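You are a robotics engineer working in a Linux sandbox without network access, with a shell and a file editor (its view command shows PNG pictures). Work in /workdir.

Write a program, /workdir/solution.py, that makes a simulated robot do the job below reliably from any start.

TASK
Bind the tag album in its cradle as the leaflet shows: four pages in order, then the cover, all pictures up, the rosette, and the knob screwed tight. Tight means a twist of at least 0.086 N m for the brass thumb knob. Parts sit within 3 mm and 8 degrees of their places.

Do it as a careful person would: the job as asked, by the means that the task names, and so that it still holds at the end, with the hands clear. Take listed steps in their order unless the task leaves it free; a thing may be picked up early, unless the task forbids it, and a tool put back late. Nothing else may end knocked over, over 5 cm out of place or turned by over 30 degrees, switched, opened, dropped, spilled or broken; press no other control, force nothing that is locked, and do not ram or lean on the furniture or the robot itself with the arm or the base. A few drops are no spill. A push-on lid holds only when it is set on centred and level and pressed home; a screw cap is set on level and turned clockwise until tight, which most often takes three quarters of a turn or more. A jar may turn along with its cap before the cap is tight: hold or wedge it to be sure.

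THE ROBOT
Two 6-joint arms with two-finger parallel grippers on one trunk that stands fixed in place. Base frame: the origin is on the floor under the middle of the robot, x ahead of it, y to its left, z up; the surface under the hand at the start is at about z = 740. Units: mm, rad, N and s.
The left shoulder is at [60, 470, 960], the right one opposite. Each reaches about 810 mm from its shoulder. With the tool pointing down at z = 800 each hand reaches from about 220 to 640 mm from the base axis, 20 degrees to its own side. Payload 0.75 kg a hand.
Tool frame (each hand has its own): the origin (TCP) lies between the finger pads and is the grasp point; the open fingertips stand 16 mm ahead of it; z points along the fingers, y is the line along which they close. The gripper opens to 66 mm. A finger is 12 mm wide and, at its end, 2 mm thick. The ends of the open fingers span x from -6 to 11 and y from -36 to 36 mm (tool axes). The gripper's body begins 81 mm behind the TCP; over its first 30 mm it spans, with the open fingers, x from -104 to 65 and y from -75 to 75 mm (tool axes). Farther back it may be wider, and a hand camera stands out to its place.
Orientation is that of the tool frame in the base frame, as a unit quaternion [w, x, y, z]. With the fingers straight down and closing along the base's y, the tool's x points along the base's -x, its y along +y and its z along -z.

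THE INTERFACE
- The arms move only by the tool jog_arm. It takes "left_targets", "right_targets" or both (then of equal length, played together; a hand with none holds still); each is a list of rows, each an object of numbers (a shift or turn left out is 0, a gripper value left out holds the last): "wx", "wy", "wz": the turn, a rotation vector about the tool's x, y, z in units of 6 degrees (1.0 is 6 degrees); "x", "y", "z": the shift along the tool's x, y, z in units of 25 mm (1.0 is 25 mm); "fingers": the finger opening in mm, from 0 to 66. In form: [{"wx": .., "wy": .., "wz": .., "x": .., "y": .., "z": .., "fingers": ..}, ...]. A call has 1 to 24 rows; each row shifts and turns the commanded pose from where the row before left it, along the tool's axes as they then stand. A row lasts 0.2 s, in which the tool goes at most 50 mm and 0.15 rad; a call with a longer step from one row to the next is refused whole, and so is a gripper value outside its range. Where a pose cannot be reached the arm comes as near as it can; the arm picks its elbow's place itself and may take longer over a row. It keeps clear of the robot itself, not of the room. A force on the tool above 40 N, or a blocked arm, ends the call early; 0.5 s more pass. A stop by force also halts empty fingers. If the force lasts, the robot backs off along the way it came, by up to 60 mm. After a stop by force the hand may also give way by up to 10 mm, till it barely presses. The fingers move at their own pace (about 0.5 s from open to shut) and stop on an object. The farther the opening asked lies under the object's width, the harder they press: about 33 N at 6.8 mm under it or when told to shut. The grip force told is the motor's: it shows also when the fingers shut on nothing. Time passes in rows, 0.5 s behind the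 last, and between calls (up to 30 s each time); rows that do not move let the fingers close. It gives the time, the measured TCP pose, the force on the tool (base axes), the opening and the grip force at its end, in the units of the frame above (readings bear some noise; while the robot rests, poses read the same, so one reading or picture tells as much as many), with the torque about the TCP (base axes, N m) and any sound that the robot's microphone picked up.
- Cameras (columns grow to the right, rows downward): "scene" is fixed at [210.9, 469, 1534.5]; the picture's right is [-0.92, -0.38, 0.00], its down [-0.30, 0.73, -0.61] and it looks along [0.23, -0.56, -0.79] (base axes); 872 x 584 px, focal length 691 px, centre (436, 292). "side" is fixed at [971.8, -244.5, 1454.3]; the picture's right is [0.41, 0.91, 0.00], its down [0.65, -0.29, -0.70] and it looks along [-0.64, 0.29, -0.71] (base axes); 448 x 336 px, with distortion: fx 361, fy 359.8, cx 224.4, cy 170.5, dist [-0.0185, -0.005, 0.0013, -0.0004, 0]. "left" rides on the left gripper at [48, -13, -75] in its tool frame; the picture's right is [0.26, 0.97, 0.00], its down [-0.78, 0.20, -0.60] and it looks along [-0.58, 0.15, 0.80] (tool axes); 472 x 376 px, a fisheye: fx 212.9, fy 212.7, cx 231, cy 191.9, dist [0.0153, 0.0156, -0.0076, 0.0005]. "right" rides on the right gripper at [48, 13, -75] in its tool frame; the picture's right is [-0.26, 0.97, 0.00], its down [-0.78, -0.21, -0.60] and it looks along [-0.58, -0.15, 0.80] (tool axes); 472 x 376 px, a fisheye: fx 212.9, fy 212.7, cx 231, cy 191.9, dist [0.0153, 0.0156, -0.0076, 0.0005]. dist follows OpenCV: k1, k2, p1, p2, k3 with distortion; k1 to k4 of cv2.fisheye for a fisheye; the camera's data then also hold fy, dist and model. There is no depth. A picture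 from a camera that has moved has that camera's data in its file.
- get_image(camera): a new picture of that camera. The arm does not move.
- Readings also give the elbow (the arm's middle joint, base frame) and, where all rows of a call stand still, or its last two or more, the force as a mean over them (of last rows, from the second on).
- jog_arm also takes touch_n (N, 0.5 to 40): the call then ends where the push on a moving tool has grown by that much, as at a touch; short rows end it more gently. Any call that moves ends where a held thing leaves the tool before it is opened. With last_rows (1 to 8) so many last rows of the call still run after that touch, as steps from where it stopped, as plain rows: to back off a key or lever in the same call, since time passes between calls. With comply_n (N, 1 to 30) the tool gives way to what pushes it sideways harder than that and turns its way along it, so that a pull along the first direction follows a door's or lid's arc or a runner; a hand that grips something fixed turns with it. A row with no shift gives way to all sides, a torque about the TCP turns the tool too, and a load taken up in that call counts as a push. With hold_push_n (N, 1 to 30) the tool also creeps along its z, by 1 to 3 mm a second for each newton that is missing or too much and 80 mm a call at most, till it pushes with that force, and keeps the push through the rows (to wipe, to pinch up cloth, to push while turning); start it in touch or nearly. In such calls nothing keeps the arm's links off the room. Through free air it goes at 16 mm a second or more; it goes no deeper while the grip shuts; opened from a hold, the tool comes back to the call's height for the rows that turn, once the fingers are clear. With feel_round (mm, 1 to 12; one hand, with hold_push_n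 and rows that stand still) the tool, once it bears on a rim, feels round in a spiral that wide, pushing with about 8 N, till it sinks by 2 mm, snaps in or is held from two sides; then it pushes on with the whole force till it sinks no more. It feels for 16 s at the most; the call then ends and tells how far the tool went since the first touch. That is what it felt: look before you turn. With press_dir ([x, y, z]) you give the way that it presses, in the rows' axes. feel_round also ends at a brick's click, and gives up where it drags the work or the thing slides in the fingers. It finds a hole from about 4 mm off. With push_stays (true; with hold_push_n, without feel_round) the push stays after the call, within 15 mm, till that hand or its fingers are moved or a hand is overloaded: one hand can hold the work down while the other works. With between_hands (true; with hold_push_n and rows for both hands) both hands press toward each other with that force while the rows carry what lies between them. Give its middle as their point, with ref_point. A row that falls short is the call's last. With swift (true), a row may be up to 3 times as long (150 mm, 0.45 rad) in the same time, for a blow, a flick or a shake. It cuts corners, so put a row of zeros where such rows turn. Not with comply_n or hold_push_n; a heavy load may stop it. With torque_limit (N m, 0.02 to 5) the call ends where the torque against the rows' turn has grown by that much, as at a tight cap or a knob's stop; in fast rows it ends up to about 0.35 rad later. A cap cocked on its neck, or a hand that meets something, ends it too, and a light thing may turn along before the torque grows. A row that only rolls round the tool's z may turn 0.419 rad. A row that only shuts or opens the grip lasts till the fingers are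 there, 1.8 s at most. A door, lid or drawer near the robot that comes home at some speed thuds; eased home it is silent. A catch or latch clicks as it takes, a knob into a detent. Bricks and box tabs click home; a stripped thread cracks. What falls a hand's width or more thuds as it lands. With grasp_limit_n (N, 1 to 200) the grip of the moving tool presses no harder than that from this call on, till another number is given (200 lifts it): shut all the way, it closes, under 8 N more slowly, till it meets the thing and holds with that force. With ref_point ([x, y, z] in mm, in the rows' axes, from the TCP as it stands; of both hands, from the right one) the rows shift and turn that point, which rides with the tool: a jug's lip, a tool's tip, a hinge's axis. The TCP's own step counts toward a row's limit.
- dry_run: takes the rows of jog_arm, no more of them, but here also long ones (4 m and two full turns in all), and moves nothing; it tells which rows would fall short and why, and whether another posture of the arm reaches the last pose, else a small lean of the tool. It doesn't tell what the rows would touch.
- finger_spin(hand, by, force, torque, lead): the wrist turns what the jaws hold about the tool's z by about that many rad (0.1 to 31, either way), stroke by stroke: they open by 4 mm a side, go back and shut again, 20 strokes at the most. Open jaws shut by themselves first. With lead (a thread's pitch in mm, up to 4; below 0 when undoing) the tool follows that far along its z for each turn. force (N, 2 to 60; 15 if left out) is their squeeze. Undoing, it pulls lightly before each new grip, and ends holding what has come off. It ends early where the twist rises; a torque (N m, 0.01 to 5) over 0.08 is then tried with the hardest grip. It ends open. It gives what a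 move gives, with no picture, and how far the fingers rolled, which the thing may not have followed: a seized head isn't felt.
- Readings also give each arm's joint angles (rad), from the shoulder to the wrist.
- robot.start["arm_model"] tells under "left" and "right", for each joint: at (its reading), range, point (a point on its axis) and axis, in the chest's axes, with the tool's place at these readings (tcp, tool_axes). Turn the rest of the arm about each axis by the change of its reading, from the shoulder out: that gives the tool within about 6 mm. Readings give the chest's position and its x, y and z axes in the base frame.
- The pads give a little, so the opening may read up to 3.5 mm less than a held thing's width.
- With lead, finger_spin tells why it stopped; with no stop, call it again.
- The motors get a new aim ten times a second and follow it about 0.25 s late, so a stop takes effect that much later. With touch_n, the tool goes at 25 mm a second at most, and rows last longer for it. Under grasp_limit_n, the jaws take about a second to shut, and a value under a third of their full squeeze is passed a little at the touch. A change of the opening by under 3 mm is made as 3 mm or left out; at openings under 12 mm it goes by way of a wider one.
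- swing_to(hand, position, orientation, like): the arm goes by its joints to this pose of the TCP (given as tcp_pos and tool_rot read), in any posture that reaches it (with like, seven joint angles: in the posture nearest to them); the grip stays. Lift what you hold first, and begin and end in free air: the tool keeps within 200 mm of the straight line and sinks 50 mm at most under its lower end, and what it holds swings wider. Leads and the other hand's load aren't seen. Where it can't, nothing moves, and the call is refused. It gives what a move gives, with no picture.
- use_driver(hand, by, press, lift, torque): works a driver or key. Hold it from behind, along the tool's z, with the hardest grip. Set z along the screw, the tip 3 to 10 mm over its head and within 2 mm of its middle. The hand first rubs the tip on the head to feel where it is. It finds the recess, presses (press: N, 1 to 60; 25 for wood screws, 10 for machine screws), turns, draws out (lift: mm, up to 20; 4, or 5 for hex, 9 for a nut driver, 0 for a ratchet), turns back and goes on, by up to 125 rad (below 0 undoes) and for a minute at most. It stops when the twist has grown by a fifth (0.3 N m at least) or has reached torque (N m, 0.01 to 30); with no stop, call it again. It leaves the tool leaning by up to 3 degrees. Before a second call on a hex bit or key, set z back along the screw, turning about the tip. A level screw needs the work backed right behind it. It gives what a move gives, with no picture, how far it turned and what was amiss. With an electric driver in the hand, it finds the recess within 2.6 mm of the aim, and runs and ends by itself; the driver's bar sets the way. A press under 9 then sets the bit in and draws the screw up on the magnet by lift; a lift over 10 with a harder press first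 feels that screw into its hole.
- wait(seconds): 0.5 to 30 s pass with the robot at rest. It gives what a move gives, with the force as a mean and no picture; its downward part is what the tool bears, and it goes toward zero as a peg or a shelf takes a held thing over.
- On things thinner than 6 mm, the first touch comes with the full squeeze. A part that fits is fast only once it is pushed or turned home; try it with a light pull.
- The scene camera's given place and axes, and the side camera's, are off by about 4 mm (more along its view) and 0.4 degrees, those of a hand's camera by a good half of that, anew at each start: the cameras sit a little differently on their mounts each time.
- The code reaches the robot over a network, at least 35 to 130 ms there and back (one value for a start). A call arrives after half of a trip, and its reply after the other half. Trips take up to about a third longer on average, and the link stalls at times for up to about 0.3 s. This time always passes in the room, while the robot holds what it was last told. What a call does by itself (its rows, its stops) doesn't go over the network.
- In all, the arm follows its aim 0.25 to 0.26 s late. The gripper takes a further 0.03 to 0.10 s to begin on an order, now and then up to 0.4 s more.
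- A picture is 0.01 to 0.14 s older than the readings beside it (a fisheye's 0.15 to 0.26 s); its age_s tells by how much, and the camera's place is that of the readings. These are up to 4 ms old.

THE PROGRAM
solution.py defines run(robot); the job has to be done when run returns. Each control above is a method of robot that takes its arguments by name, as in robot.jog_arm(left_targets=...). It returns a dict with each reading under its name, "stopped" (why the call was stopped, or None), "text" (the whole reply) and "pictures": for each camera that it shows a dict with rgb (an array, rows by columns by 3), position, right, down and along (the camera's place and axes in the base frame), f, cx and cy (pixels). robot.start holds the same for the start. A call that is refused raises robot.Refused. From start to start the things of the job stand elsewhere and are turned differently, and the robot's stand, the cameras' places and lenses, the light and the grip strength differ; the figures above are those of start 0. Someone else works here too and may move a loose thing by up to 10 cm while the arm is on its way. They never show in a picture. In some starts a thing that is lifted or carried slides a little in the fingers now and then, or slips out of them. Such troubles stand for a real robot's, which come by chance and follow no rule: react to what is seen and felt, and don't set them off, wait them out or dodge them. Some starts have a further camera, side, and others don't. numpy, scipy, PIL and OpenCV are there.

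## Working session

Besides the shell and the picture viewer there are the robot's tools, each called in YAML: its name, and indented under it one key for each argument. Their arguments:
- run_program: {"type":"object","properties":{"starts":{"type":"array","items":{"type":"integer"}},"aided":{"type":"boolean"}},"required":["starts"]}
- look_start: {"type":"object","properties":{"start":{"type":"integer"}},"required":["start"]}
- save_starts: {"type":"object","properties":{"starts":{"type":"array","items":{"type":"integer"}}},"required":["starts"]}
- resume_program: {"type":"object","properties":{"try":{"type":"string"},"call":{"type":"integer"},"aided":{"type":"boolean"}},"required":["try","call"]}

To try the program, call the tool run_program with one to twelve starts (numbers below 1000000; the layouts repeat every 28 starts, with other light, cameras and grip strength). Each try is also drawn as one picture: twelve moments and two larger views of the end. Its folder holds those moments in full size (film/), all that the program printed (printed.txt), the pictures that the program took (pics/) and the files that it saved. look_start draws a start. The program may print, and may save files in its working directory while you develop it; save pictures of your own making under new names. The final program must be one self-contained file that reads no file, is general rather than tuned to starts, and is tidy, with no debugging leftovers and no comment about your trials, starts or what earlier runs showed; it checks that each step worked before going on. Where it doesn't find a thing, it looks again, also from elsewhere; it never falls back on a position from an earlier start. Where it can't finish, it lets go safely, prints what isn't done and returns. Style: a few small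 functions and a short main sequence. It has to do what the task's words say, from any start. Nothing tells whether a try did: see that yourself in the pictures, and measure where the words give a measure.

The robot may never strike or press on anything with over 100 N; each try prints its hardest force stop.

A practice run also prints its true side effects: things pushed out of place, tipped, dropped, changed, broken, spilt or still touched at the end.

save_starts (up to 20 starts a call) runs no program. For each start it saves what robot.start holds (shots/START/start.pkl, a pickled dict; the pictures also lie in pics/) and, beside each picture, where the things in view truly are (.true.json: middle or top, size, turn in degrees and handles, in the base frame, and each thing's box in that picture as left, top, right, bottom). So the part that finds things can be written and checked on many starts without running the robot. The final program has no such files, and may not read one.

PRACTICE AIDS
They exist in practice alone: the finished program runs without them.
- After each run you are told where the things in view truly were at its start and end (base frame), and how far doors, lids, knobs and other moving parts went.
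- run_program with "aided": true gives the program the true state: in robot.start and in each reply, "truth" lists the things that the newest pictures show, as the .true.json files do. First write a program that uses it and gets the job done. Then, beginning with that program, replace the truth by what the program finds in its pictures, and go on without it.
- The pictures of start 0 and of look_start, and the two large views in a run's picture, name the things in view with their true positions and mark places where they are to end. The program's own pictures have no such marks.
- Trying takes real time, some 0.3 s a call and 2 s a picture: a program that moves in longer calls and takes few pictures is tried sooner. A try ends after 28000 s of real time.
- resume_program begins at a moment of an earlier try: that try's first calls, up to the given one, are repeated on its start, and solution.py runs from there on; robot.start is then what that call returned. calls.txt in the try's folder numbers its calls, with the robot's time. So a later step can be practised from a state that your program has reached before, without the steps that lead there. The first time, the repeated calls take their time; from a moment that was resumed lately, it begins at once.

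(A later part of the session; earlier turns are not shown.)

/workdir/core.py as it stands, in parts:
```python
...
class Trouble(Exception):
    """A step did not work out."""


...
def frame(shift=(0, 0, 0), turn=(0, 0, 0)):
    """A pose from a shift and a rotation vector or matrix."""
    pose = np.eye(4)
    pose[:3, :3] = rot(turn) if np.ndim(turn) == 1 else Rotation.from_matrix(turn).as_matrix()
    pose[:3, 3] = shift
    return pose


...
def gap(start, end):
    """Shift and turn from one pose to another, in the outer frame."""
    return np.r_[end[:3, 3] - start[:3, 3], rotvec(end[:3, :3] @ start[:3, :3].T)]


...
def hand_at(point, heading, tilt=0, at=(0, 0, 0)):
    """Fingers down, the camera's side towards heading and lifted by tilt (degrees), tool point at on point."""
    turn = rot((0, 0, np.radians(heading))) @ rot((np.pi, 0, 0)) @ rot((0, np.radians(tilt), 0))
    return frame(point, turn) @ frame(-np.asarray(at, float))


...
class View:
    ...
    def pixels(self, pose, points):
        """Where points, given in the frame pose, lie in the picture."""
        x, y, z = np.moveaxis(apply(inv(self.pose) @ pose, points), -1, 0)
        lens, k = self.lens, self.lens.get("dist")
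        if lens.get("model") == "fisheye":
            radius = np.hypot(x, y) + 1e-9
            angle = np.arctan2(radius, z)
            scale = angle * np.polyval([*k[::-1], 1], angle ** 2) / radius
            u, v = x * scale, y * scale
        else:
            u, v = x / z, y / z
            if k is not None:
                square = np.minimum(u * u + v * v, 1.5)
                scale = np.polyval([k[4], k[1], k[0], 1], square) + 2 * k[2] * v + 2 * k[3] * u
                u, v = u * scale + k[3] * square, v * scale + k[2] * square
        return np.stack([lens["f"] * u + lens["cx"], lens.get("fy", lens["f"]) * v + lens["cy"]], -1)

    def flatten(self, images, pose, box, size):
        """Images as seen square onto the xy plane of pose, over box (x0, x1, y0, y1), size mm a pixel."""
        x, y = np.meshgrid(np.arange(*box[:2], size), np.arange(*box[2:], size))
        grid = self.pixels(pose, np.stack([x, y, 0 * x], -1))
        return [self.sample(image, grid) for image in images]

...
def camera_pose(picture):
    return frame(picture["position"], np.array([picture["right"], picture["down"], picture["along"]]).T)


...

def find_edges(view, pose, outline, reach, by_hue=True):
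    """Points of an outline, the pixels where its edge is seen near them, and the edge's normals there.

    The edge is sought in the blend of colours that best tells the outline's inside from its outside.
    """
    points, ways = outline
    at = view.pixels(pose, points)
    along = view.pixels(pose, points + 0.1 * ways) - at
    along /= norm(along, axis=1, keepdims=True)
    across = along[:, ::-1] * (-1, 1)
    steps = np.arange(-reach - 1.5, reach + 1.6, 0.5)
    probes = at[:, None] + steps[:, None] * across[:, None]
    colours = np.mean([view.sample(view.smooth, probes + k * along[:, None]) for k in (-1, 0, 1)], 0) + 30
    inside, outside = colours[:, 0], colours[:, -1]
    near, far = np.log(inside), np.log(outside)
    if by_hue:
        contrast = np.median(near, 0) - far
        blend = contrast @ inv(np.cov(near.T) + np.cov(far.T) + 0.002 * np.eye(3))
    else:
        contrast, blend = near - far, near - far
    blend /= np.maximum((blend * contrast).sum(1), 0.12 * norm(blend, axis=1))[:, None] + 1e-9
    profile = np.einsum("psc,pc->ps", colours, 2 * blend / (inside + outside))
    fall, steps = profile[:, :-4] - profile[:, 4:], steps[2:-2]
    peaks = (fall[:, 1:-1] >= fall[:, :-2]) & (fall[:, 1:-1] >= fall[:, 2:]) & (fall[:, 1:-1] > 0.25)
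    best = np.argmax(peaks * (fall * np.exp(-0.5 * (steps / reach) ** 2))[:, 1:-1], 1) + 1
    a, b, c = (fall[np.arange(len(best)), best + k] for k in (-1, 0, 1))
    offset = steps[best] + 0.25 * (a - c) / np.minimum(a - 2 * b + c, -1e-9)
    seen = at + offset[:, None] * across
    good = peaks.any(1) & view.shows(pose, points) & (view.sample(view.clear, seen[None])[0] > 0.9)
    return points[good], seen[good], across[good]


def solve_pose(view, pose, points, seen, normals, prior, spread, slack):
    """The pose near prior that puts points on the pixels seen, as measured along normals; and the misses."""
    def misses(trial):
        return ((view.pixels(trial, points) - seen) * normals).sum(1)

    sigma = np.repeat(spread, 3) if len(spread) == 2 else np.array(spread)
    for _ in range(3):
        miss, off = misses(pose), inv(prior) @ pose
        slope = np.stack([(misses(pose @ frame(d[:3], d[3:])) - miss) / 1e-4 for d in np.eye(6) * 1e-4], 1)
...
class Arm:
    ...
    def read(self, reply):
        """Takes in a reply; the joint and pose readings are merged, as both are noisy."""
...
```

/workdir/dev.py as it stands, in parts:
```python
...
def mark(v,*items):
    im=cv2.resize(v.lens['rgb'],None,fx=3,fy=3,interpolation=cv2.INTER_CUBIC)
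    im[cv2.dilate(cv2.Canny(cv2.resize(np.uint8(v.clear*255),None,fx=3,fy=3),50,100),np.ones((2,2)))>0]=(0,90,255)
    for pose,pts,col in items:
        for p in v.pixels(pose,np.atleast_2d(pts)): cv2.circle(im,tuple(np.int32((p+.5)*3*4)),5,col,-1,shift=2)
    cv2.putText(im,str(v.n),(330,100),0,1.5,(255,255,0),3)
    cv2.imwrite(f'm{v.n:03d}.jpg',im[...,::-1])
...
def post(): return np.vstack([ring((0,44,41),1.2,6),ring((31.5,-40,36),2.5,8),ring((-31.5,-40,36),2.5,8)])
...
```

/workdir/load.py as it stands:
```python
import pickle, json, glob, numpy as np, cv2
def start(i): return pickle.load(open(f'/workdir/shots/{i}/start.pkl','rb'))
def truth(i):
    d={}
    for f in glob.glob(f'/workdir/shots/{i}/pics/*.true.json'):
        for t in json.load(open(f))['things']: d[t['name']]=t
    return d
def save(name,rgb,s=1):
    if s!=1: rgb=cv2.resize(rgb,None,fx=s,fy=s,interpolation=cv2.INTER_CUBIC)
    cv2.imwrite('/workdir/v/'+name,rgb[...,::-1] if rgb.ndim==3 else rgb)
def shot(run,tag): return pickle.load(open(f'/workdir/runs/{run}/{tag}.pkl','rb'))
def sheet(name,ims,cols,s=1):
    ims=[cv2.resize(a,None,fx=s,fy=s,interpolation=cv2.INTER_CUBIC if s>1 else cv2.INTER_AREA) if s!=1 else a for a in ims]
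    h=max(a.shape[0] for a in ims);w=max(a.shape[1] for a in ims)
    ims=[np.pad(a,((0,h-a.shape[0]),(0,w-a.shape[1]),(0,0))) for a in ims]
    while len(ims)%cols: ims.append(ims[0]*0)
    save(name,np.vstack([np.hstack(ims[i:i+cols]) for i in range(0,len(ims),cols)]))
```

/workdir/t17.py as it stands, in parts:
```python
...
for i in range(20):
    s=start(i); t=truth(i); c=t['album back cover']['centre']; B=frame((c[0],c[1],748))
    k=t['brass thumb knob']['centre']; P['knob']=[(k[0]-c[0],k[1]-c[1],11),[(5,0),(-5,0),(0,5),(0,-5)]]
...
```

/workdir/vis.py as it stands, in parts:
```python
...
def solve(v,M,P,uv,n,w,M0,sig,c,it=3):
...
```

```bash
cd /workdir; cat > p1.py <<'E'
"""Binds the tag album in its cradle: four pages, the cover, the rosette, and the knob screwed tight."""
from dataclasses import dataclass

import cv2
import numpy as np
from numpy.linalg import inv, norm
from scipy.optimize import least_squares
from scipy.spatial.transform import Rotation


class Trouble(Exception):
    """A step did not work out."""


# ---------------------------------------------------------------- geometry (mm, rad; poses are 4 x 4)

def rot(vector):
    return cv2.Rodrigues(np.asarray(vector, float))[0]


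def rotvec(matrix):
    return Rotation.from_matrix(matrix).as_rotvec()


def frame(shift=(0, 0, 0), turn=(0, 0, 0)):
    """A pose from a shift and a rotation vector or matrix."""
    pose = np.eye(4)
    pose[:3, :3] = rot(turn) if np.ndim(turn) == 1 else Rotation.from_matrix(turn).as_matrix()
    pose[:3, 3] = shift
    return pose


def spin(angle):
    return frame(turn=(0, 0, angle))


def raised(pose, height):
    return frame((0, 0, height)) @ pose


def apply(pose, points):
    return np.asarray(points, float) @ pose[:3, :3].T + pose[:3, 3]


def gap(start, end):
    """Shift and turn from one pose to another, in the outer frame."""
    return np.r_[end[:3, 3] - start[:3, 3], rotvec(end[:3, :3] @ start[:3, :3].T)]


def line(start, end, step, turn=0.11):
    """Poses along the straight way from start to end."""
    move = gap(start, end)
    count = int(max(norm(move[:3]) / step, norm(move[3:]) / turn)) + 1
    return [frame(start[:3, 3] + move[:3] * k, rot(move[3:] * k) @ start[:3, :3])
            for k in np.arange(1, count + 1) / count]


def hand_at(point, heading, tilt=0, at=(0, 0, 0)):
    """Fingers down, the camera's side towards heading and lifted by tilt (degrees), tool point at on point."""
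    turn = rot((0, 0, np.radians(heading))) @ rot((np.pi, 0, 0)) @ rot((0, np.radians(tilt), 0))
    return frame(point, turn) @ frame(-np.asarray(at, float))


def contour(corners, step=3.0):
    """An outline: points along a polyline, and the way it runs at each."""
    points, ways = [], []
    for a, b in zip(np.array(corners[:-1], float), np.array(corners[1:], float)):
        count = max(2, int(norm(b - a) / step))
        points += [a + (b - a) * (k + 0.5) / count for k in range(count)]
        ways += [(b - a) / norm(b - a)] * count
    return np.array(points), np.array(ways)


def arc(radius, centre=(0, 0, 0), degrees=range(0, 360, 12)):
    angles = np.radians(degrees)
    outward = np.c_[np.cos(angles), np.sin(angles), 0 * angles]
    return centre + radius * outward, np.cross((0, 0, 1), outward)


# ---------------------------------------------------------------- the kit
# A part's frame lies in the middle of its top face, y towards a tag's hole. The board's frame lies
# on the mat under the middle of the cradle, y towards the post.

MAT_Z = 748.0
HOLE = np.array([0, 44.0, 0])
BACK_TOP, THREAD_TOP, POST_TOP = 15.0, 35.0, 41.0
TAG = np.array([(27, -57.5), (27, 45.5), (15, 57.5), (-15, 57.5), (-27, 45.5), (-27, -57.5)])
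TAG_RIM = contour([(*corner, 0) for corner in [*TAG, TAG[0]]])
TAG_OUTLINES = [TAG_RIM, arc(8.25, HOLE)]
PETALS = tuple(map(np.vstack, zip(*(arc(3.7, apply(spin(np.radians(a)), (8.9, 0, 0)), range(a - 54, a + 55, 18))
                                    for a in range(0, 360, 45)))))

# Colours as warmth, purpleness and lightness, each relative to the mat's.
MAT, PURPLE, ROSE, LABEL = (0, 0, 0), (0.08, 0.1, -0.05), (0.5, 0.17, 0.4), (0.25, 0, 0.6)
EYELET = (0.58, 0, 0.1)


@dataclass(eq=False)
class Part:
    name: str
    colour: tuple
    middle: tuple
    width: float
    thickness: float
    outlines: list

    @property
    def is_tag(self):
        return self.outlines[0] is TAG_RIM

    @property
    def mouth(self):
        """The lower end of the part's hole."""
        return HOLE * self.is_tag - (0, 0, self.thickness)


def page(name, colour, middle=None):
    return Part(name, colour, middle or colour, 54, 2.5, TAG_OUTLINES)


BACK = Part("back cover", PURPLE, PURPLE, 54, 3, [TAG_RIM])
COVER = Part("front cover", PURPLE, ROSE, 54, 2.8, TAG_OUTLINES)
ROSETTE = Part("rosette", (0.19, 0.01, 0.35), MAT, 25, 2, [PETALS, arc(2.65, degrees=range(0, 360, 30))])
KNOB = Part("knob", (0.95, -0.21, 0), MAT, 18.2, 11, [arc(9.1), arc(2.65, degrees=range(0, 360, 24))])
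PARTS = [page("pink page", (0.33, 0.16, 0.36)), page("green page", (0.14, -0.05, 0.58)),
         page("blue page", (-0.09, 0.01, 0.49)), page("yellow page", (0.62, -0.13, 0.43), LABEL),
         COVER, ROSETTE, KNOB]


# ---------------------------------------------------------------- pictures

def camera_pose(picture):
    return frame(picture["position"], np.array([picture["right"], picture["down"], picture["along"]]).T)


def sample(image, pixels):
    return cv2.remap(image, np.float32(pixels), None, cv2.INTER_LINEAR)


class View:
    """A picture and the pose of its camera in the base frame."""

    def __init__(self, picture, pose=None, hidden=()):
        self.lens, self.rgb = picture, picture["rgb"].astype(np.float32)
        self.pose = camera_pose(picture) if pose is None else pose
        self.smooth = cv2.GaussianBlur(self.rgb, (0, 0), 0.6)
        self.clear = np.pad(np.ones(np.subtract(self.rgb.shape[:2], 8), np.float32), 4)
        for points in hidden:
            corners = [np.int32(self.pixels(np.eye(4), points))]
            cv2.fillPoly(self.clear, corners, 0)
            cv2.polylines(self.clear, corners, True, 0, 7)
        self.mat = np.zeros(3)
        tones, clear = self.tones(frame((0, 0, MAT_Z)), (280, 620, -400, 340), 4, 0.5)
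        bluish = (clear > 0.9) & (tones[..., 0] < 0.04) & (abs(tones[..., 1] + 0.03) < 0.07) & (tones[..., 2] > 4.1)
        self.mat = np.median(tones[bluish], 0) if bluish.any() else np.array([-0.14, -0.03, 4.85])

    def pixels(self, pose, points):
        """Where points, given in the frame pose, lie in the picture."""
        x, y, z = np.moveaxis(apply(inv(self.pose) @ pose, points), -1, 0)
        lens, k = self.lens, self.lens.get("dist")
        if lens.get("model") == "fisheye":
            radius = np.hypot(x, y) + 1e-9
            angle = np.arctan2(radius, z)
            scale = angle * np.polyval([*k[::-1], 1], angle ** 2) / radius
            u, v = x * scale, y * scale
        else:
            u, v = x / z, y / z
            if k is not None:
                square = np.minimum(u * u + v * v, 1.5)
                scale = np.polyval([k[4], k[1], k[0], 1], square) + 2 * k[2] * v + 2 * k[3] * u
                u, v = u * scale + k[3] * square, v * scale + k[2] * square
        return np.stack([lens["f"] * u + lens["cx"], lens.get("fy", lens["f"]) * v + lens["cy"]], -1)

    def flatten(self, images, pose, box, size):
        """Images as seen square onto the xy plane of pose, over box (x0, x1, y0, y1), size mm a pixel."""
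        x, y = np.meshgrid(np.arange(*box[:2], size), np.arange(*box[2:], size))
        grid = self.pixels(pose, np.stack([x, y, 0 * x], -1))
        return [sample(image, grid) for image in images]

    def tones(self, pose, box, size, blur):
        """Flattened maps of warmth, purpleness and lightness, and of what is in clear view."""
        rgb, clear = self.flatten([self.smooth, self.clear], pose, box, size)
        red, green, blue = cv2.split(np.log(cv2.GaussianBlur(rgb, (0, 0), blur) + 12))
        return np.dstack([red - blue, (red + blue) / 2 - green, (red + green + blue) / 3]) - self.mat, clear

    def shows(self, pose, points):
        return sample(self.clear, self.pixels(pose, points)[None])[0] > 0.9

    def eye(self, pose):
        return apply(inv(pose), self.pose[:3, 3])


def likeness(tones, colour):
    spread = 0.25 * np.abs(colour) * (1, 1, 0) + (0.05, 0.03, 0.45)
    return 1 / (1 + (((tones - colour) / spread) ** 2).sum(-1) ** 2 / 12)


def template(part, angle, size):
    """Weights for where a part's own colour, that of its middle (or surroundings) and its eyelet should show."""
    half = (70 if part.is_tag else 22) // size
    v, u = np.mgrid[-half:half + 1, -half:half + 1] * size
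    x, y = u * np.cos(angle) + v * np.sin(angle), v * np.cos(angle) - u * np.sin(angle)
    if part.is_tag:
        out = np.max([abs(x) - 27, abs(y) - 57.5, (abs(x) + y - 72.5) / 2 ** 0.5], 0)
        eyelet, middle = np.hypot(x, y - HOLE[1]), np.hypot(x, y + 10) < 10
        inner = (out < 0) & (eyelet > 9) & ((part.middle == part.colour) | (abs(x) > 17) | (abs(y + 10) > 36))
        masks = inner, (out > 0) & (out < 7), middle, (eyelet > 3.5) & (eyelet < 7.5)
    else:
        out = np.hypot(x, y) - part.width / 2
        ring = (out > 1) & (out < 8)
        masks = (out < -1) & (np.hypot(x, y) > 3.5), ring, ring, 0 * ring
    inner, ring, middle, eyelet = (mask / max(mask.sum(), 1) for mask in masks)
    return np.float32(np.dstack([(0.65 if part.is_tag else 0.75) * (inner - ring), 0.25 * middle, 0.1 * eyelet]))


def spot(view, part, guess, reach, turn=180):
    """Seeks a part by colour and shape in the plane of guess, within reach (x, y) and turn degrees of it.

    Gives a score up to 1 and the rough pose.
    """
    size, margin = (2, 70) if part.is_tag else (1, 22)
    (dx, dy), turn = np.broadcast_to(reach, 2), turn * part.is_tag
    tones, clear = view.tones(guess, (-dx - margin, dx + margin + 1, -dy - margin, dy + margin + 1), size, 0.8)
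    colours = part.colour, part.middle, PURPLE if part is BACK else EYELET
    maps = np.float32(np.dstack([likeness(tones, colour) * clear + 0.3 * (1 - clear) for colour in colours]))
    found = []
    for angle in np.radians(np.arange(-turn, turn + 1, 3)):
        _, score, _, (i, j) = cv2.minMaxLoc(cv2.matchTemplate(maps, template(part, angle, size), cv2.TM_CCORR))
        found.append((score, i * size - dx, j * size - dy, angle))
    score, x, y, angle = max(found)
    return score, guess @ frame((x, y, 0), (0, 0, angle))
E
cat > t18.py <<'E'
import numpy as np,sys,time
from p1 import *
from load import start,truth
np.set_printoptions(precision=2,suppress=True,linewidth=200)
H={'pink page':(-105,-190),'green page':(70,190),'blue page':(30,-190),'yellow page':(-130,190),'front cover':(-30,190),'rosette':(-100,-60),'back cover':(0,0)}
R={}
t0=time.time()
for i in range(20):
    s=start(i); t=truth(i); c=np.array(t['album back cover']['centre'][:2]); H['knob']=t['brass thumb knob']['centre'][:2]-c
    for cam in('scene','side'):
        v=View(s['pictures'][cam])
        for p in [BACK]+PARTS:
            sc,P=spot(v,p,frame((464,-40,MAT_Z+12)),(220,380),18 if p is BACK or i>3 else 180)
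            e=norm(P[:2,3]-c-H[p.name]); a=np.degrees(rotvec(P[:3,:3])[2])
            R.setdefault(p.name,[]).append((sc,e,a,i,cam=='side'))
print(time.time()-t0)
for n,r in R.items():
    r=np.array(r); ok=(r[:,1]<22)&(abs(r[:,2])<10); print(n.ljust(12),ok.sum(),'good',np.percentile(r[ok,0],[0,10,25,50,100]),'err',np.percentile(r[ok,1],[50,100]),'ang',abs(r[ok,2]).max(),'bad',[f'{x[0]:.2f}@{x[3]:.0f}/{x[4]:.0f}' for x in r[~ok]])
E
python3 t18.py
```

```text
129.2832932472229
back cover   38 good [0.68 0.72 0.74 0.77 0.82] err [ 6.24 17.46] ang 0.0 bad ['0.39@1/0', '0.79@18/0']
pink page    35 good [0.61 0.65 0.7  0.75 0.83] err [ 5.83 17.03] ang 3.0000000000000004 bad ['0.49@0/0', '0.45@6/0', '0.48@15/0', '0.50@16/1', '0.47@19/0']
green page   36 good [0.46 0.51 0.54 0.58 0.65] err [ 6.4  16.76] ang 3.0000000000000004 bad ['0.56@0/1', '0.37@5/1', '0.37@8/1', '0.56@18/0']
blue page    37 good [0.42 0.48 0.52 0.56 0.65] err [ 6.08 17.46] ang 3.0000000000000004 bad ['0.45@14/1', '0.41@16/1', '0.56@18/0']
yellow page  39 good [0.46 0.6  0.62 0.68 0.77] err [ 6.4  17.12] ang 3.0000000000000004 bad ['0.38@5/1']
front cover  35 good [0.43 0.48 0.52 0.55 0.66] err [ 6.4  19.42] ang 3.0000000000000004 bad ['0.29@1/0', '0.46@5/1', '0.39@8/1', '0.37@9/1', '0.47@14/0']
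rosette      33 good [0.55 0.59 0.63 0.67 0.78] err [ 6.08 15.62] ang 0.0 bad ['0.55@9/1', '0.58@12/1', '0.61@14/1', '0.64@15/1', '0.54@16/1', '0.60@17/1', '0.63@18/0']
knob         40 good [0.34 0.58 0.62 0.66 0.84] err [ 6.03 17.03] ang 0.0 bad []
```

```bash
cd /workdir; cat > t19.py <<'E'
import numpy as np,sys,time
from p1 import *
from load import start,truth,sheet
ims=[]
for i,cam in((7,'scene'),(15,'side')):
    v=View(start(i)['pictures'][cam]); G=frame((464,-40,MAT_Z+12)); box=(-240,240,-400,400)
    tones,clear=v.tones(G,box,2,.8); ims.append(np.uint8(v.flatten([v.rgb],G,box,2)[0]))
    for c in (PARTS[1].colour,PARTS[2].colour,PURPLE,ROSETTE.colour,MAT): ims.append(np.uint8(np.dstack([likeness(tones,c)*255]*3)))
sheet('a.png',ims,6,1)
E
python3 t19.py
```

```text
(no output)
```

View /workdir/v/a.png

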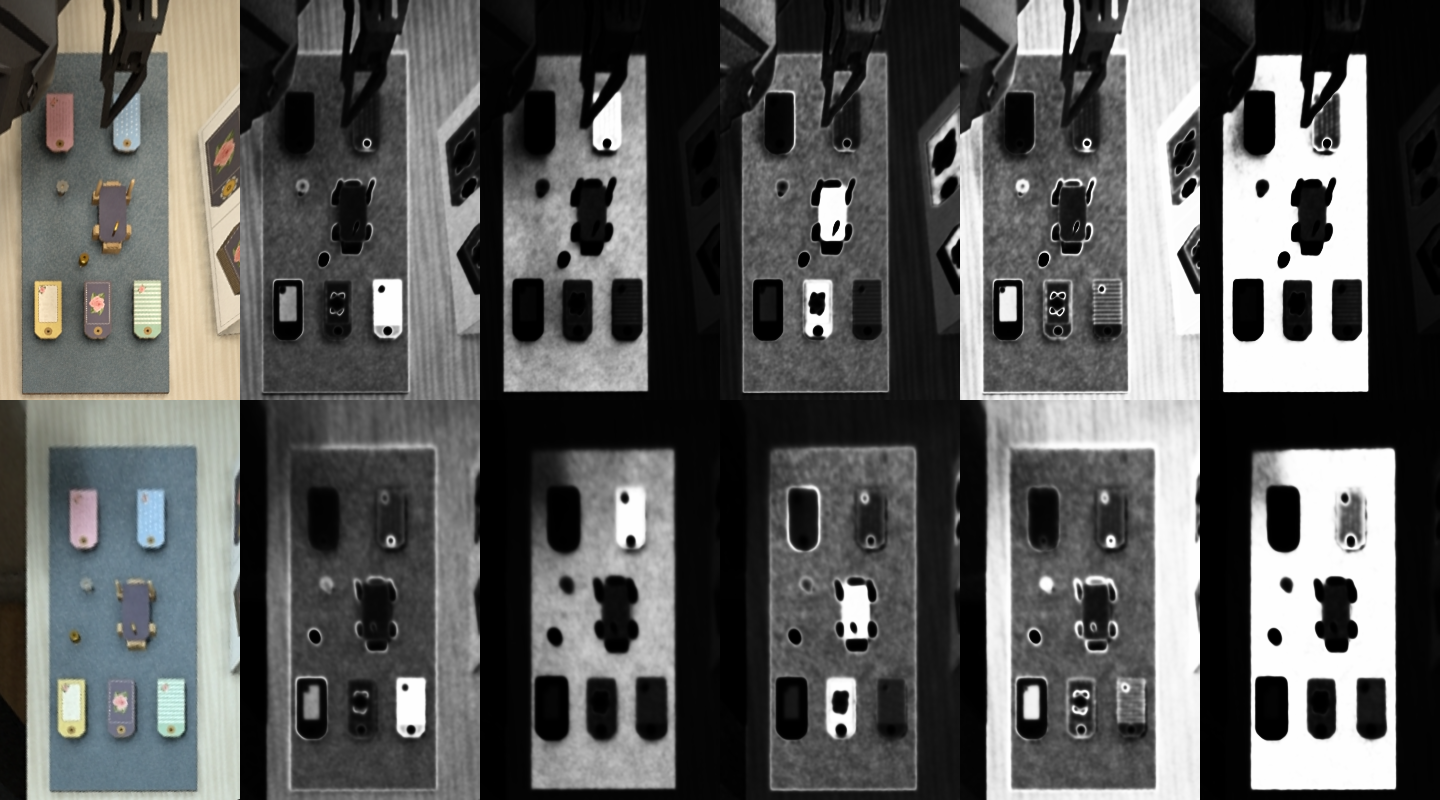

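```bash
cd /workdir; python3 - <<'E'
s=open('p1.py').read()
a=s.index("def likeness"); b=s.index("def template")
s=s[:a]+'''def likeness(tones, colour):
    """From 0 to 1: how much more the tones look like this colour than like the mat or anything else."""
    def odds(mean):
        spread = 0.22 * np.abs(mean) * (1, 1, 0) + (0.045, 0.025, 0.32)
        return np.exp(-0.5 * (((tones - mean) / spread) ** 2).sum(-1))

    own = odds(colour)
    return own / (own + 0.03 + (0 if colour is MAT else odds(MAT)))


'''+s[b:]
s=s.replace("np.arange(-turn, turn + 1, 3)","np.arange(-turn, turn + 1, 3 if turn < 45 else 6)")
open('p1.py','w').write(s)
E
python3 t18.py
```

```text
90.45242524147034
back cover   38 good [0.73 0.76 0.77 0.8  0.85] err [ 6.24 17.46] ang 3.0000000000000004 bad ['0.46@1/0', '0.81@18/0']
pink page    25 good [0.62 0.71 0.75 0.76 0.83] err [ 5.83 17.03] ang 3.0000000000000004 bad ['0.70@0/0', '0.72@1/1', '0.73@2/1', '0.74@4/1', '0.67@6/0', '0.73@7/1', '0.67@12/1', '0.69@14/1', '0.68@15/0', '0.71@15/1', '0.71@16/1', '0.64@17/1', '0.64@18/0', '0.67@19/0', '0.71@19/1']
green page   36 good [0.57 0.6  0.63 0.67 0.74] err [ 6.56 18.03] ang 3.0000000000000004 bad ['0.65@0/1', '0.68@2/1', '0.47@5/1', '0.35@8/1']
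blue page    39 good [0.47 0.63 0.68 0.72 0.8 ] err [ 7.28 20.12] ang 3.0000000000000004 bad ['0.74@18/0']
yellow page  39 good [0.47 0.61 0.63 0.67 0.77] err [ 6.4  17.12] ang 3.0000000000000004 bad ['0.42@5/1']
front cover  36 good [0.46 0.6  0.64 0.69 0.8 ] err [ 6.56 19.42] ang 3.0000000000000004 bad ['0.36@1/0', '0.50@5/1', '0.45@9/1', '0.52@14/0']
rosette      37 good [0.76 0.8  0.83 0.86 0.93] err [ 6.08 16.16] ang 0.0 bad ['0.65@16/1', '0.68@17/1', '0.84@18/0']
knob         40 good [0.44 0.67 0.7  0.75 0.86] err [ 5.83 17.12] ang 0.0 bad []
```

```bash
cd /workdir; sed -i 's/sc,P=spot(v,p,frame((464,-40,MAT_Z+12)),(220,380),18 if p is BACK or i>3 else 180)/sc,P=spot(v,p,frame((494,-40,MAT_Z+15)),(110,150),18) if p is BACK else spot(v,p,frame((c[0]-50,c[1],MAT_Z+12)),(170,340),18 if i>3 else 180)/; s/for x in r\[~ok\]\])/for x in r[~ok]],r[~ok,1:3].round().tolist())/' t18.py; python3 t18.py
```

```text
71.01216435432434
back cover   39 good [0.73 0.76 0.77 0.8  0.85] err [ 6.08 21.38] ang 3.0000000000000004 bad ['0.46@1/0'] [[168.0, -9.0]]
pink page    25 good [0.62 0.71 0.74 0.76 0.82] err [ 6.08 17.8 ] ang 3.0000000000000004 bad ['0.70@0/0', '0.73@1/1', '0.72@2/1', '0.74@4/1', '0.67@6/0', '0.73@7/1', '0.68@12/1', '0.69@14/1', '0.67@15/0', '0.71@15/1', '0.71@16/1', '0.64@17/1', '0.64@18/0', '0.67@19/0', '0.71@19/1'] [[386.0, 0.0], [387.0, 0.0], [389.0, 0.0], [386.0, 0.0], [381.0, 0.0], [381.0, 0.0], [383.0, 0.0], [389.0, 0.0], [392.0, 0.0], [388.0, 0.0], [386.0, 0.0], [379.0, 0.0], [372.0, 0.0], [385.0, 0.0], [389.0, 0.0]]
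green page   36 good [0.57 0.59 0.63 0.67 0.74] err [ 6.32 18.97] ang 3.0000000000000004 bad ['0.65@0/1', '0.68@2/1', '0.47@5/1', '0.35@8/1'] [[4.0, -180.0], [4.0, 180.0], [387.0, 3.0], [293.0, -3.0]]
blue page    39 good [0.47 0.63 0.68 0.73 0.8 ] err [ 7.21 19.7 ] ang 3.0000000000000004 bad ['0.74@18/0'] [[29.0, 0.0]]
yellow page  39 good [0.47 0.6  0.63 0.67 0.77] err [ 6.   18.11] ang 3.0000000000000004 bad ['0.42@5/1'] [[150.0, 9.0]]
front cover  36 good [0.46 0.6  0.64 0.69 0.79] err [ 6.32 18.44] ang 3.0000000000000004 bad ['0.36@1/0', '0.50@5/1', '0.45@9/1', '0.52@14/0'] [[130.0, -60.0], [184.0, 0.0], [189.0, -3.0], [188.0, 0.0]]
rosette      37 good [0.76 0.8  0.83 0.86 0.93] err [ 6.08 16.16] ang 0.0 bad ['0.65@16/1', '0.68@17/1', '0.84@18/0'] [[212.0, 0.0], [159.0, 0.0], [22.0, 0.0]]
knob         40 good [0.44 0.67 0.7  0.75 0.86] err [ 5.83 17.12] ang 0.0 bad [] []
```

```bash
cd /workdir; python3 - <<'E'
s=open('p1.py').read()
s=s.replace('''    """From 0 to 1: how much more the tones look like this colour than like the mat or anything else."""''','''    """From 0 to 1: how much more the tones look like this colour than like the mat, a cover or anything else."""''')
s=s.replace('''    own = odds(colour)
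    return own / (own + 0.03 + (0 if colour is MAT else odds(MAT)))''','''    return odds(colour) / (0.03 + sum(map(odds, {colour, MAT, PURPLE})))''')
s+='''

def find_edges(view, pose, outline, reach, by_hue=True):
    """Points of an outline, the pixels where its edge is seen near them, and the edge's normals there.

    With by_hue the edge is sought in the blend of colours that best tells inside from outside all along
    the outline, else in the plain contrast at each point.
    """
    points, ways = outline
    at = view.pixels(pose, points)
    along = view.pixels(pose, points + 0.1 * ways) - at
    along /= norm(along, axis=1, keepdims=True)
    across = along[:, ::-1] * (-1, 1)
    steps = np.arange(-reach - 1.5, reach + 1.6, 0.5)
    probes = at[:, None] + steps[:, None] * across[:, None]
    colours = np.mean([sample(view.smooth, probes + k * along[:, None]) for k in (-1, 0, 1)], 0) + 30
    inside, outside = colours[:, 0], colours[:, -1]
    near, far = np.log(inside), np.log(outside)
    if by_hue:
        contrast = np.median(near, 0) - far
        blend = contrast @ inv(np.cov(near.T) + np.cov(far.T) + 0.002 * np.eye(3))
    else:
        contrast, blend = near - far, near - far
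    blend /= np.maximum((blend * contrast).sum(1), 0.12 * norm(blend, axis=1))[:, None] + 1e-9
    profile = np.einsum("psc,pc->ps", colours, 2 * blend / (inside + outside))
    fall, steps = profile[:, :-4] - profile[:, 4:], steps[2:-2]
    peaks = (fall[:, 1:-1] >= fall[:, :-2]) & (fall[:, 1:-1] >= fall[:, 2:]) & (fall[:, 1:-1] > 0.25)
    best = np.argmax(peaks * (fall * np.exp(-0.5 * (steps / reach) ** 2))[:, 1:-1], 1) + 1
    a, b, c = (fall[np.arange(len(best)), best + k] for k in (-1, 0, 1))
    offset = steps[best] + 0.25 * (a - c) / np.minimum(a - 2 * b + c, -1e-9)
    seen = at + offset[:, None] * across
    good = peaks.any(1) & view.shows(pose, points) & (sample(view.clear, seen[None])[0] > 0.9)
    return points[good], seen[good], across[good]


def solve_pose(view, pose, points, seen, normals, prior, spread, slack):
    """The pose near prior that puts points on the pixels seen, as measured along normals; and the misses."""
    def misses(trial):
        return ((view.pixels(trial, points) - seen) * normals).sum(1)

    sigma = np.repeat(spread, 6 // len(spread)).astype(float)
    for _ in range(3):
        miss, off = misses(pose), inv(prior) @ pose
        slope = np.stack([(misses(pose @ frame(d[:3], d[3:])) - miss) / 1e-4 for d in np.eye(6) * 1e-4], 1)
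        weighted = slope.T / (1 + (miss / slack) ** 2) ** 2
        step = np.linalg.solve(weighted @ slope + np.diag(sigma ** -2),
                               -weighted @ miss - np.r_[off[:3, 3], rotvec(off[:3, :3])] / sigma ** 2)
        pose = pose @ frame(step[:3], step[3:])
    return pose, misses(pose)


def fit_outlines(view, prior, outlines, spread, reach, by_hue=False):
    """Fits a thing's outlines to the picture. Gives the share of them that lies on an edge, and its pose."""
    pose = prior
    for width in (*np.geomspace(reach, 3.5, 3), 3, 3, 2, 2):
        edges = zip(*(find_edges(view, pose, outline, width, by_hue or width > 3) for outline in outlines))
        pose, miss = solve_pose(view, pose, *map(np.vstack, edges), prior, spread, max(0.6, width - 2))
    shown = view.shows(pose, np.vstack([points for points, _ in outlines]))
    return (abs(miss) < 0.8).sum() / max(shown.sum(), len(shown) / 2), pose


def measure(view, part, guess, reach=15, turn=18):
    """The exact pose of a part that is expected at guess. A small part is taken to lie in the guessed plane."""
    def fit(prior, tilt, width):
        spread = (10, tilt) if part.is_tag else (5, 5, 0.1, 0.01, 0.01, 0.001 if part is KNOB else 0.2)
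        return fit_outlines(view, prior, part.outlines, spread, width, part.colour is PURPLE)

    fits = [fit(guess, 0.1, 6)]
    if fits[0][0] < 0.9:
        if part.is_tag:
            starts = [frame((0, 0, z), (pitch, 0, 0)) for z, pitch in ((0, 0), (-13, 0), (13, 0), (0, -0.25), (0, 0.25))]
        else:
            starts = [spin(angle) for angle in (0, -0.26, 0.26)]
        for start in starts:
            _, rough = spot(view, part, guess @ start, reach, turn)
            fits.append(fit(fit(rough, 0.01, 8)[1], 0.1, 4))
    share, pose = max(fits, key=lambda found: found[0])
    score, _ = spot(view, part, pose, 2, 0)
    log(f'    measure {part.name} v{getattr(view, "n", 0)} first {fits[0][0]:.2f} best {share:.2f} colour {score:.2f}', six(pose, guess)); mark(view, pose, part)  #D
    if share < 0.45 or score < 0.35:
        raise Trouble(f"the {part.name} is not where it was expected")
    return pose


def crossing(sightings):
    """The point nearest to lines of sight, each given by an eye and a point."""
    ways = [(point - eye) / norm(point - eye) for eye, point in sightings]
    across = [np.eye(3) - np.outer(way, way) for way in ways]
    return np.linalg.solve(sum(across), sum(a @ eye for a, (eye, _) in zip(across, sightings)))


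def finger_outlines(opening, length):
    """The fingers' edges in the tool frame, as the hand's camera sees them, from their tips back by length."""
    outlines = []
    for side in (1, -1):
        front, back = np.array([(8.1, side * opening / 2, 16), (-1.3, side * opening / 2, 16)])
        corners = [front + length * np.array([0.21, side * 0.46, -1]), front,
                   back, back + length * np.array([-0.33, side * 0.1, -1])]
        outlines.append(contour(corners[::side], 1.2))
    return outlines


class Grain:
    """A map of the mat's grain, by which a hand's camera finds the board even where a part hides the post."""
    BOX, SIZE, TILE = (-180, 120, -220, 220), 0.6, 36

    def __init__(self, view, board):
        tones, clear = view.tones(board, self.BOX, self.SIZE, 1.5)
        grey, = view.flatten([view.rgb.mean(2)], board, self.BOX, self.SIZE)
        mat = (clear > 0.9) & (abs(tones - (0, 0, -0.45)) < (0.13, 0.04, 0.8)).all(-1)
        self.mat = cv2.erode(np.float32(mat), np.ones((9, 9)))
        fine, broad = (cv2.GaussianBlur(grey * self.mat, (0, 0), blur)
                       / (cv2.GaussianBlur(self.mat, (0, 0), blur) + 1e-6) for blur in (1, 3.5))
        self.image = np.clip((fine - broad) / (broad + 10), -0.1, 0.1) * self.mat

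    def match(self, other, reach):
        """Points of another map, and the points of this one that show the same grain."""
        size, rows = self.TILE, []
        shared = cv2.blur(self.mat * other.mat, (size, size))[size // 2:, size // 2:]
        for y in range(reach, self.image.shape[0] - size - reach, 24):
            for x in range(reach, self.image.shape[1] - size - reach, 24):
                if shared[y, x] < 0.7:
                    continue
                scores = cv2.matchTemplate(self.image[y - reach:y + size + reach, x - reach:x + size + reach],
                                           other.image[y:y + size, x:x + size], cv2.TM_CCOEFF_NORMED)
                _, score, _, (i, j) = cv2.minMaxLoc(scores)
                if score > 0.45 and 0 < min(i, j) and max(i, j) < 2 * reach:
                    a, b, c = np.array([scores[j, i - 1:i + 2], scores[j - 1:j + 2, i]]).T
                    shift = np.array([i, j]) - reach + 0.5 * (a - c) / np.minimum(a - 2 * b + c, -1e-9)
                    rows.append([(x, y), shift + (x, y)])
        if len(rows) < 10:
            raise Trouble("the mat's grain is not in view")
        places = (np.array(rows) + (size - 1) / 2) * self.SIZE + self.BOX[::2]
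        return np.pad(places, ((0, 0), (0, 0), (0, 1))).swapaxes(0, 1)

    def locate(self, view, guess):
        """The board's pose as view shows it. What is new in the view is added to the map."""
        board = guess
        for reach, slacks in ((28, (20, 8, 3, 1)), (4, (1, 0.5))):
            theirs, points = self.match(Grain(view, board), reach)
            pairs = np.tile(points, (2, 1)), np.tile(view.pixels(board, theirs), (2, 1))
            normals = np.repeat(np.eye(2), len(points), 0)
            for slack in slacks:
                board, miss = solve_pose(view, board, *pairs, normals, guess, (20, 0.2), slack)
        log(f'    grain v{getattr(view, "n", 0)} tiles {len(points)} miss {np.median(abs(miss)):.2f}', six(board, guess))  #D
        if np.median(abs(miss)) > 0.5:
            raise Trouble("the mat's grain does not match")
        other = Grain(view, board)
        self.image, self.mat = np.where(self.mat > 0, self.image, other.image), np.maximum(self.mat, other.mat)
        return board


def level_board(view, board, other_view, other_board, top):
    """Refines the board's pose in view: its tilt by the grain's parallax, the rest by the rim of the top tag."""
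    for _ in range(2):
        other_board = Grain(view, board).locate(other_view, other_board)
        theirs, points = Grain(view, board).match(Grain(other_view, other_board), 4)
        seen = other_view.pixels(other_board, theirs)
        rim, rim_seen, normals = find_edges(view, board, (TAG_RIM[0] + (0, 0, top), TAG_RIM[1]), 3)

        def misses(x):
            change = frame(x[:3], x[3:6] / 100)
            eye, rays = view.eye(board @ change), apply(inv(change), points)
            ground = eye + (rays - eye) * (eye[2] / (eye[2] - rays[:, 2:]))
            parallax = other_view.pixels(other_board @ frame(x[6:9], x[9:] / 100), ground) - seen
            return np.r_[3 * parallax.ravel(), ((view.pixels(board @ change, rim) - rim_seen) * normals).sum(1)]

        x = least_squares(misses, np.zeros(12), loss="cauchy", f_scale=0.5).x
        board, other_board = board @ frame(x[:3], x[3:6] / 100), other_board @ frame(x[6:9], x[9:] / 100)
    return board
'''
open('p1.py','w').write(s)
E
cat runs/010_start13/log.txt | cut -c1-230 | head -70
```

```text
mount 0.76
mount 0.83
A [-2.5 -0.9  9.3 -1.8  0.6  6.2] 0.82
B [ 2.2  1.2 -2.6 -0.3  0.8  0.3] 0.76 level [-0.7  0.3  0.  -0.8  4.1 -0. ]
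offs [  38.3   12.7   -9.5 -104.4  -16.3  -46.2]
A [ 3.   9.2  6.4  2.6 -3.9  0.6] 0.82
B [ 0.9  0.6 -1.9 -0.9 -0.4  0. ] 0.83 level [-0.3 -0.1 -0.1  0.6  1.9 -0. ]
offs [ -7.9  30.2 -51.7 -13.2  75.8  29.2]
===== pink
hover 5 [ 3.   5.1  2.1  0.7  0.1 -0.4] 1.00
low [ 0.4 -0.3 -0.8  0.1 -0.   0. ] 1.00
 at0 [ 0.   0.6 -0.7]
grip 53.30 18.20
held 7 [ 1.3  0.9  0.4  0.3 -1.6  0.1] 1.00 53.30
hi 8 slid [-0.  -0.1 -0.1  0.2 -0.2  0. ] 0.98 hole [ 2.4 -0.5 58.4] ang [-3.3 -0.6 -0.2]
lo 9 slid [ 0.  -0.  -0.   0.   0.1  0. ] 0.99 hole [ 0.   0.2 46.2] ang [-2.7 -0.   0.1]
   [-0.8 -1.1 43.3] [-0.9 -0.5 39.8] [-0.5 -0.5 36. ]
in 10 slid [ 0.   0.   0.   0.1  0.  -0. ] 0.98 hole [-0.2 -0.1 36.2] ang [-3.   0.2  0.1]
   [ 1.   1.  33.2] [ 1.   0.5 29.5] [ 1.   1.  27.2] [ 0.9  1.  25.4] [ 0.5  0.6 21.8] [-0.3  0.2 16.8]
down 11 slid [ 0.  -0.2  0.4  8.4  0.3 -0.3] 0.95 hole [-0.2  0.  23.7] ang [ 5.3  0.6 -0.3]
END 12 [-0.6  0.2 -0.7  0.3  0.4 -0.3] 0.91
===== green
hover 13 [ 1.9  0.5 -1.7  0.3 -0.1 -0.3] 1.00
low [-0.5 -0.3 -0.4 -0.   0.1 -0. ] 1.00
 at0 [-0.4  0.1 -0.9]
grip 52.90 18.30
held 15 [-1.5 -0.   0.9 -0.2  3.1  0. ] 0.98 52.90
hi 16 slid [-0.   0.  -0.   0.   0.3  0. ] 0.98 hole [ 1.8 -0.8 64.6] ang [-3.2 -0.3  0.1]
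lo 17 slid [ 0.   0.   0.  -0.1  0.  -0. ] 0.94 hole [ 0.4  1.1 44.1] ang [-2.7 -0.  -0.3]
   [-1.2  0.3 41.6] [ 1.2 -0.9 41.3] [-0.6  0.3 38.8] [-0.4  1.1 35.7]
in 18 slid [-0.  -0.   0.   0.1 -0.   0. ] 0.99 hole [-0.2  0.9 36.2] ang [-2.8  0.2  0.3]
   [-0.3 -0.5 29.7] [-0.5 -0.5 27.5] [ 0.4 -1.  23.9] [ 0.3 -0.7 23.4] [ 0.5 -1.  23.2] [ 0.5 -0.9 22.8] [ 0.4 -0.8 22.9] [ 0.3 -0.9 23.1] [ 0.2 -0.7 23.5] [ 0.5 -0.9 23.1]
down 19 slid [ 0.   0.   0.1  0.4 -0.2 -0.1] 0.95 hole [ 0.4 -0.6 23.8] ang [-2.6 -0.4  0. ]
END 20 [-0.3  0.1 -0.2 -0.  -0.1 -0.3] 0.91
===== blue
hover 21 [ 2.3  0.4  1.3  0.6  0.1 -0.2] 1.00
low [-0.1 -0.4 -0.5  0.1  0.1  0. ] 1.00
 at0 [0.4 1.  0. ]
grip 53.30 18.60
held 23 [-1.4 -0.   0.2  0.1 -0.6  0.2] 0.89 53.30
hi 24 slid [ 0.  -0.1 -0.1  0.1 -0.   0. ] 0.91 hole [ 3.9 -0.2 63.9] ang [-2.7 -0.8 -0.3]
lo 25 slid [-0.   0.   0.  -0.   0.1 -0. ] 0.91 hole [ 0.3  0.5 47.4] ang [-2.9 -0.1 -0.1]
   [ 0.4  0.6 46.1] [-0.6 -1.  43.4] [ 0.1 -0.5 40.7] [-0.1  1.3 39.4] [-0.5 -0.2 37.1] [-0.7 -0.3 34.7]
in 26 slid [ 0.  -0.1  0.1  2.7  0.1 -0. ] 0.96 hole [-0.2 -0.1 37.2] ang [-0.3  0.4 -0.1]
   [ 0.  -1.4 31.6] [ 1.5  0.7 29.3] [ 1.   0.7 26.6] [ 0.8  0.3 25.5] [ 0.8  0.4 24.3]
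down 27 slid [-0.  -0.2  0.4  4.5 -0.1 -0.2] 0.91 hole [ 1.   0.8 27.8] ang [ 1.6 -0.3 -0.2]
END 28 [ 0.6  0.7  4.   4.9  0.1 -0.3] 0.96
  press 8 [-0.3  1.9  9.6] [-2.5, -3.0, 3.7]
  press 4 [ 0.8 -0.2  5.7] [2.4, 2.8, 4.4]
  press 0 [1.4 0.1 3.1] [-4.5, -6.5, 5.6]
  press -3 [1.6 1.4 2.9] [-8.3, -10.8, 8.8]
END2 29 [ 0.6  0.2 -0.7  0.2  0.2 -0.7] 0.98
===== yellow
hover 30 [ 2.2  1.5 -0.2 -0.   0.  -0.4] 1.00
low [-0.3 -0.3 -0.3  0.1  0.  -0. ] 1.00
 at0 [ 0.2 -0.4  0.3]
grip 53.30 18.40
held 32 [ 0.6 -0.6 -0.   0.1  0.2  0.1] 0.97 53.30
hi 33 slid [-0.1  0.2  0.1 -0.3  0.6 -0.1] 0.98 hole [-1.  -0.3 55.3] ang [-2.7  0.7 -0.2]
lo 34 slid [ 0.  -0.   0.   0.1  0.1  0. ] 0.96 hole [-0.  -0.9 46.5] ang [-3.2  0.2 -0.1]
   [ 0.2  0.8 43.5] [-0.9  0.  41.4] [ 1.5 -0.3 40.6] [-0.9  0.1 38.3] [-0.6  1.1 35.2]
in 35 slid [ 0.  -0.   0.1  0.4 -0.  -0. ] 0.97 hole [-0.2  0.8 35.8] ang [-2.5  0.2  0.1]
   [ 1.1 -0.7 32.7] [ 1.1 -0.8 29.3] [ 0.3 -0.9 27.8] [-0.3  0.3 24.7]
down 36 slid [-0.  -0.   0.2  1.8 -0.3  0. ] 0.93 hole [-0.4  0.4 25.9] ang [-1.2 -0.4 -0.3]
END 37 [ 0.2  0.5 -0.4 -0.3  0.6 -1.3] 0.95
===== cover
hover 38 [ 1.8  0.9 -1.2  0.1  0.3 -0.4] 0.98
low [-0.3 -0.4 -0.   0.3  0.2 -0. ] 0.95
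 at0 [ 0.1 -0.5 -0.2]
grip 53.30 18.40
```

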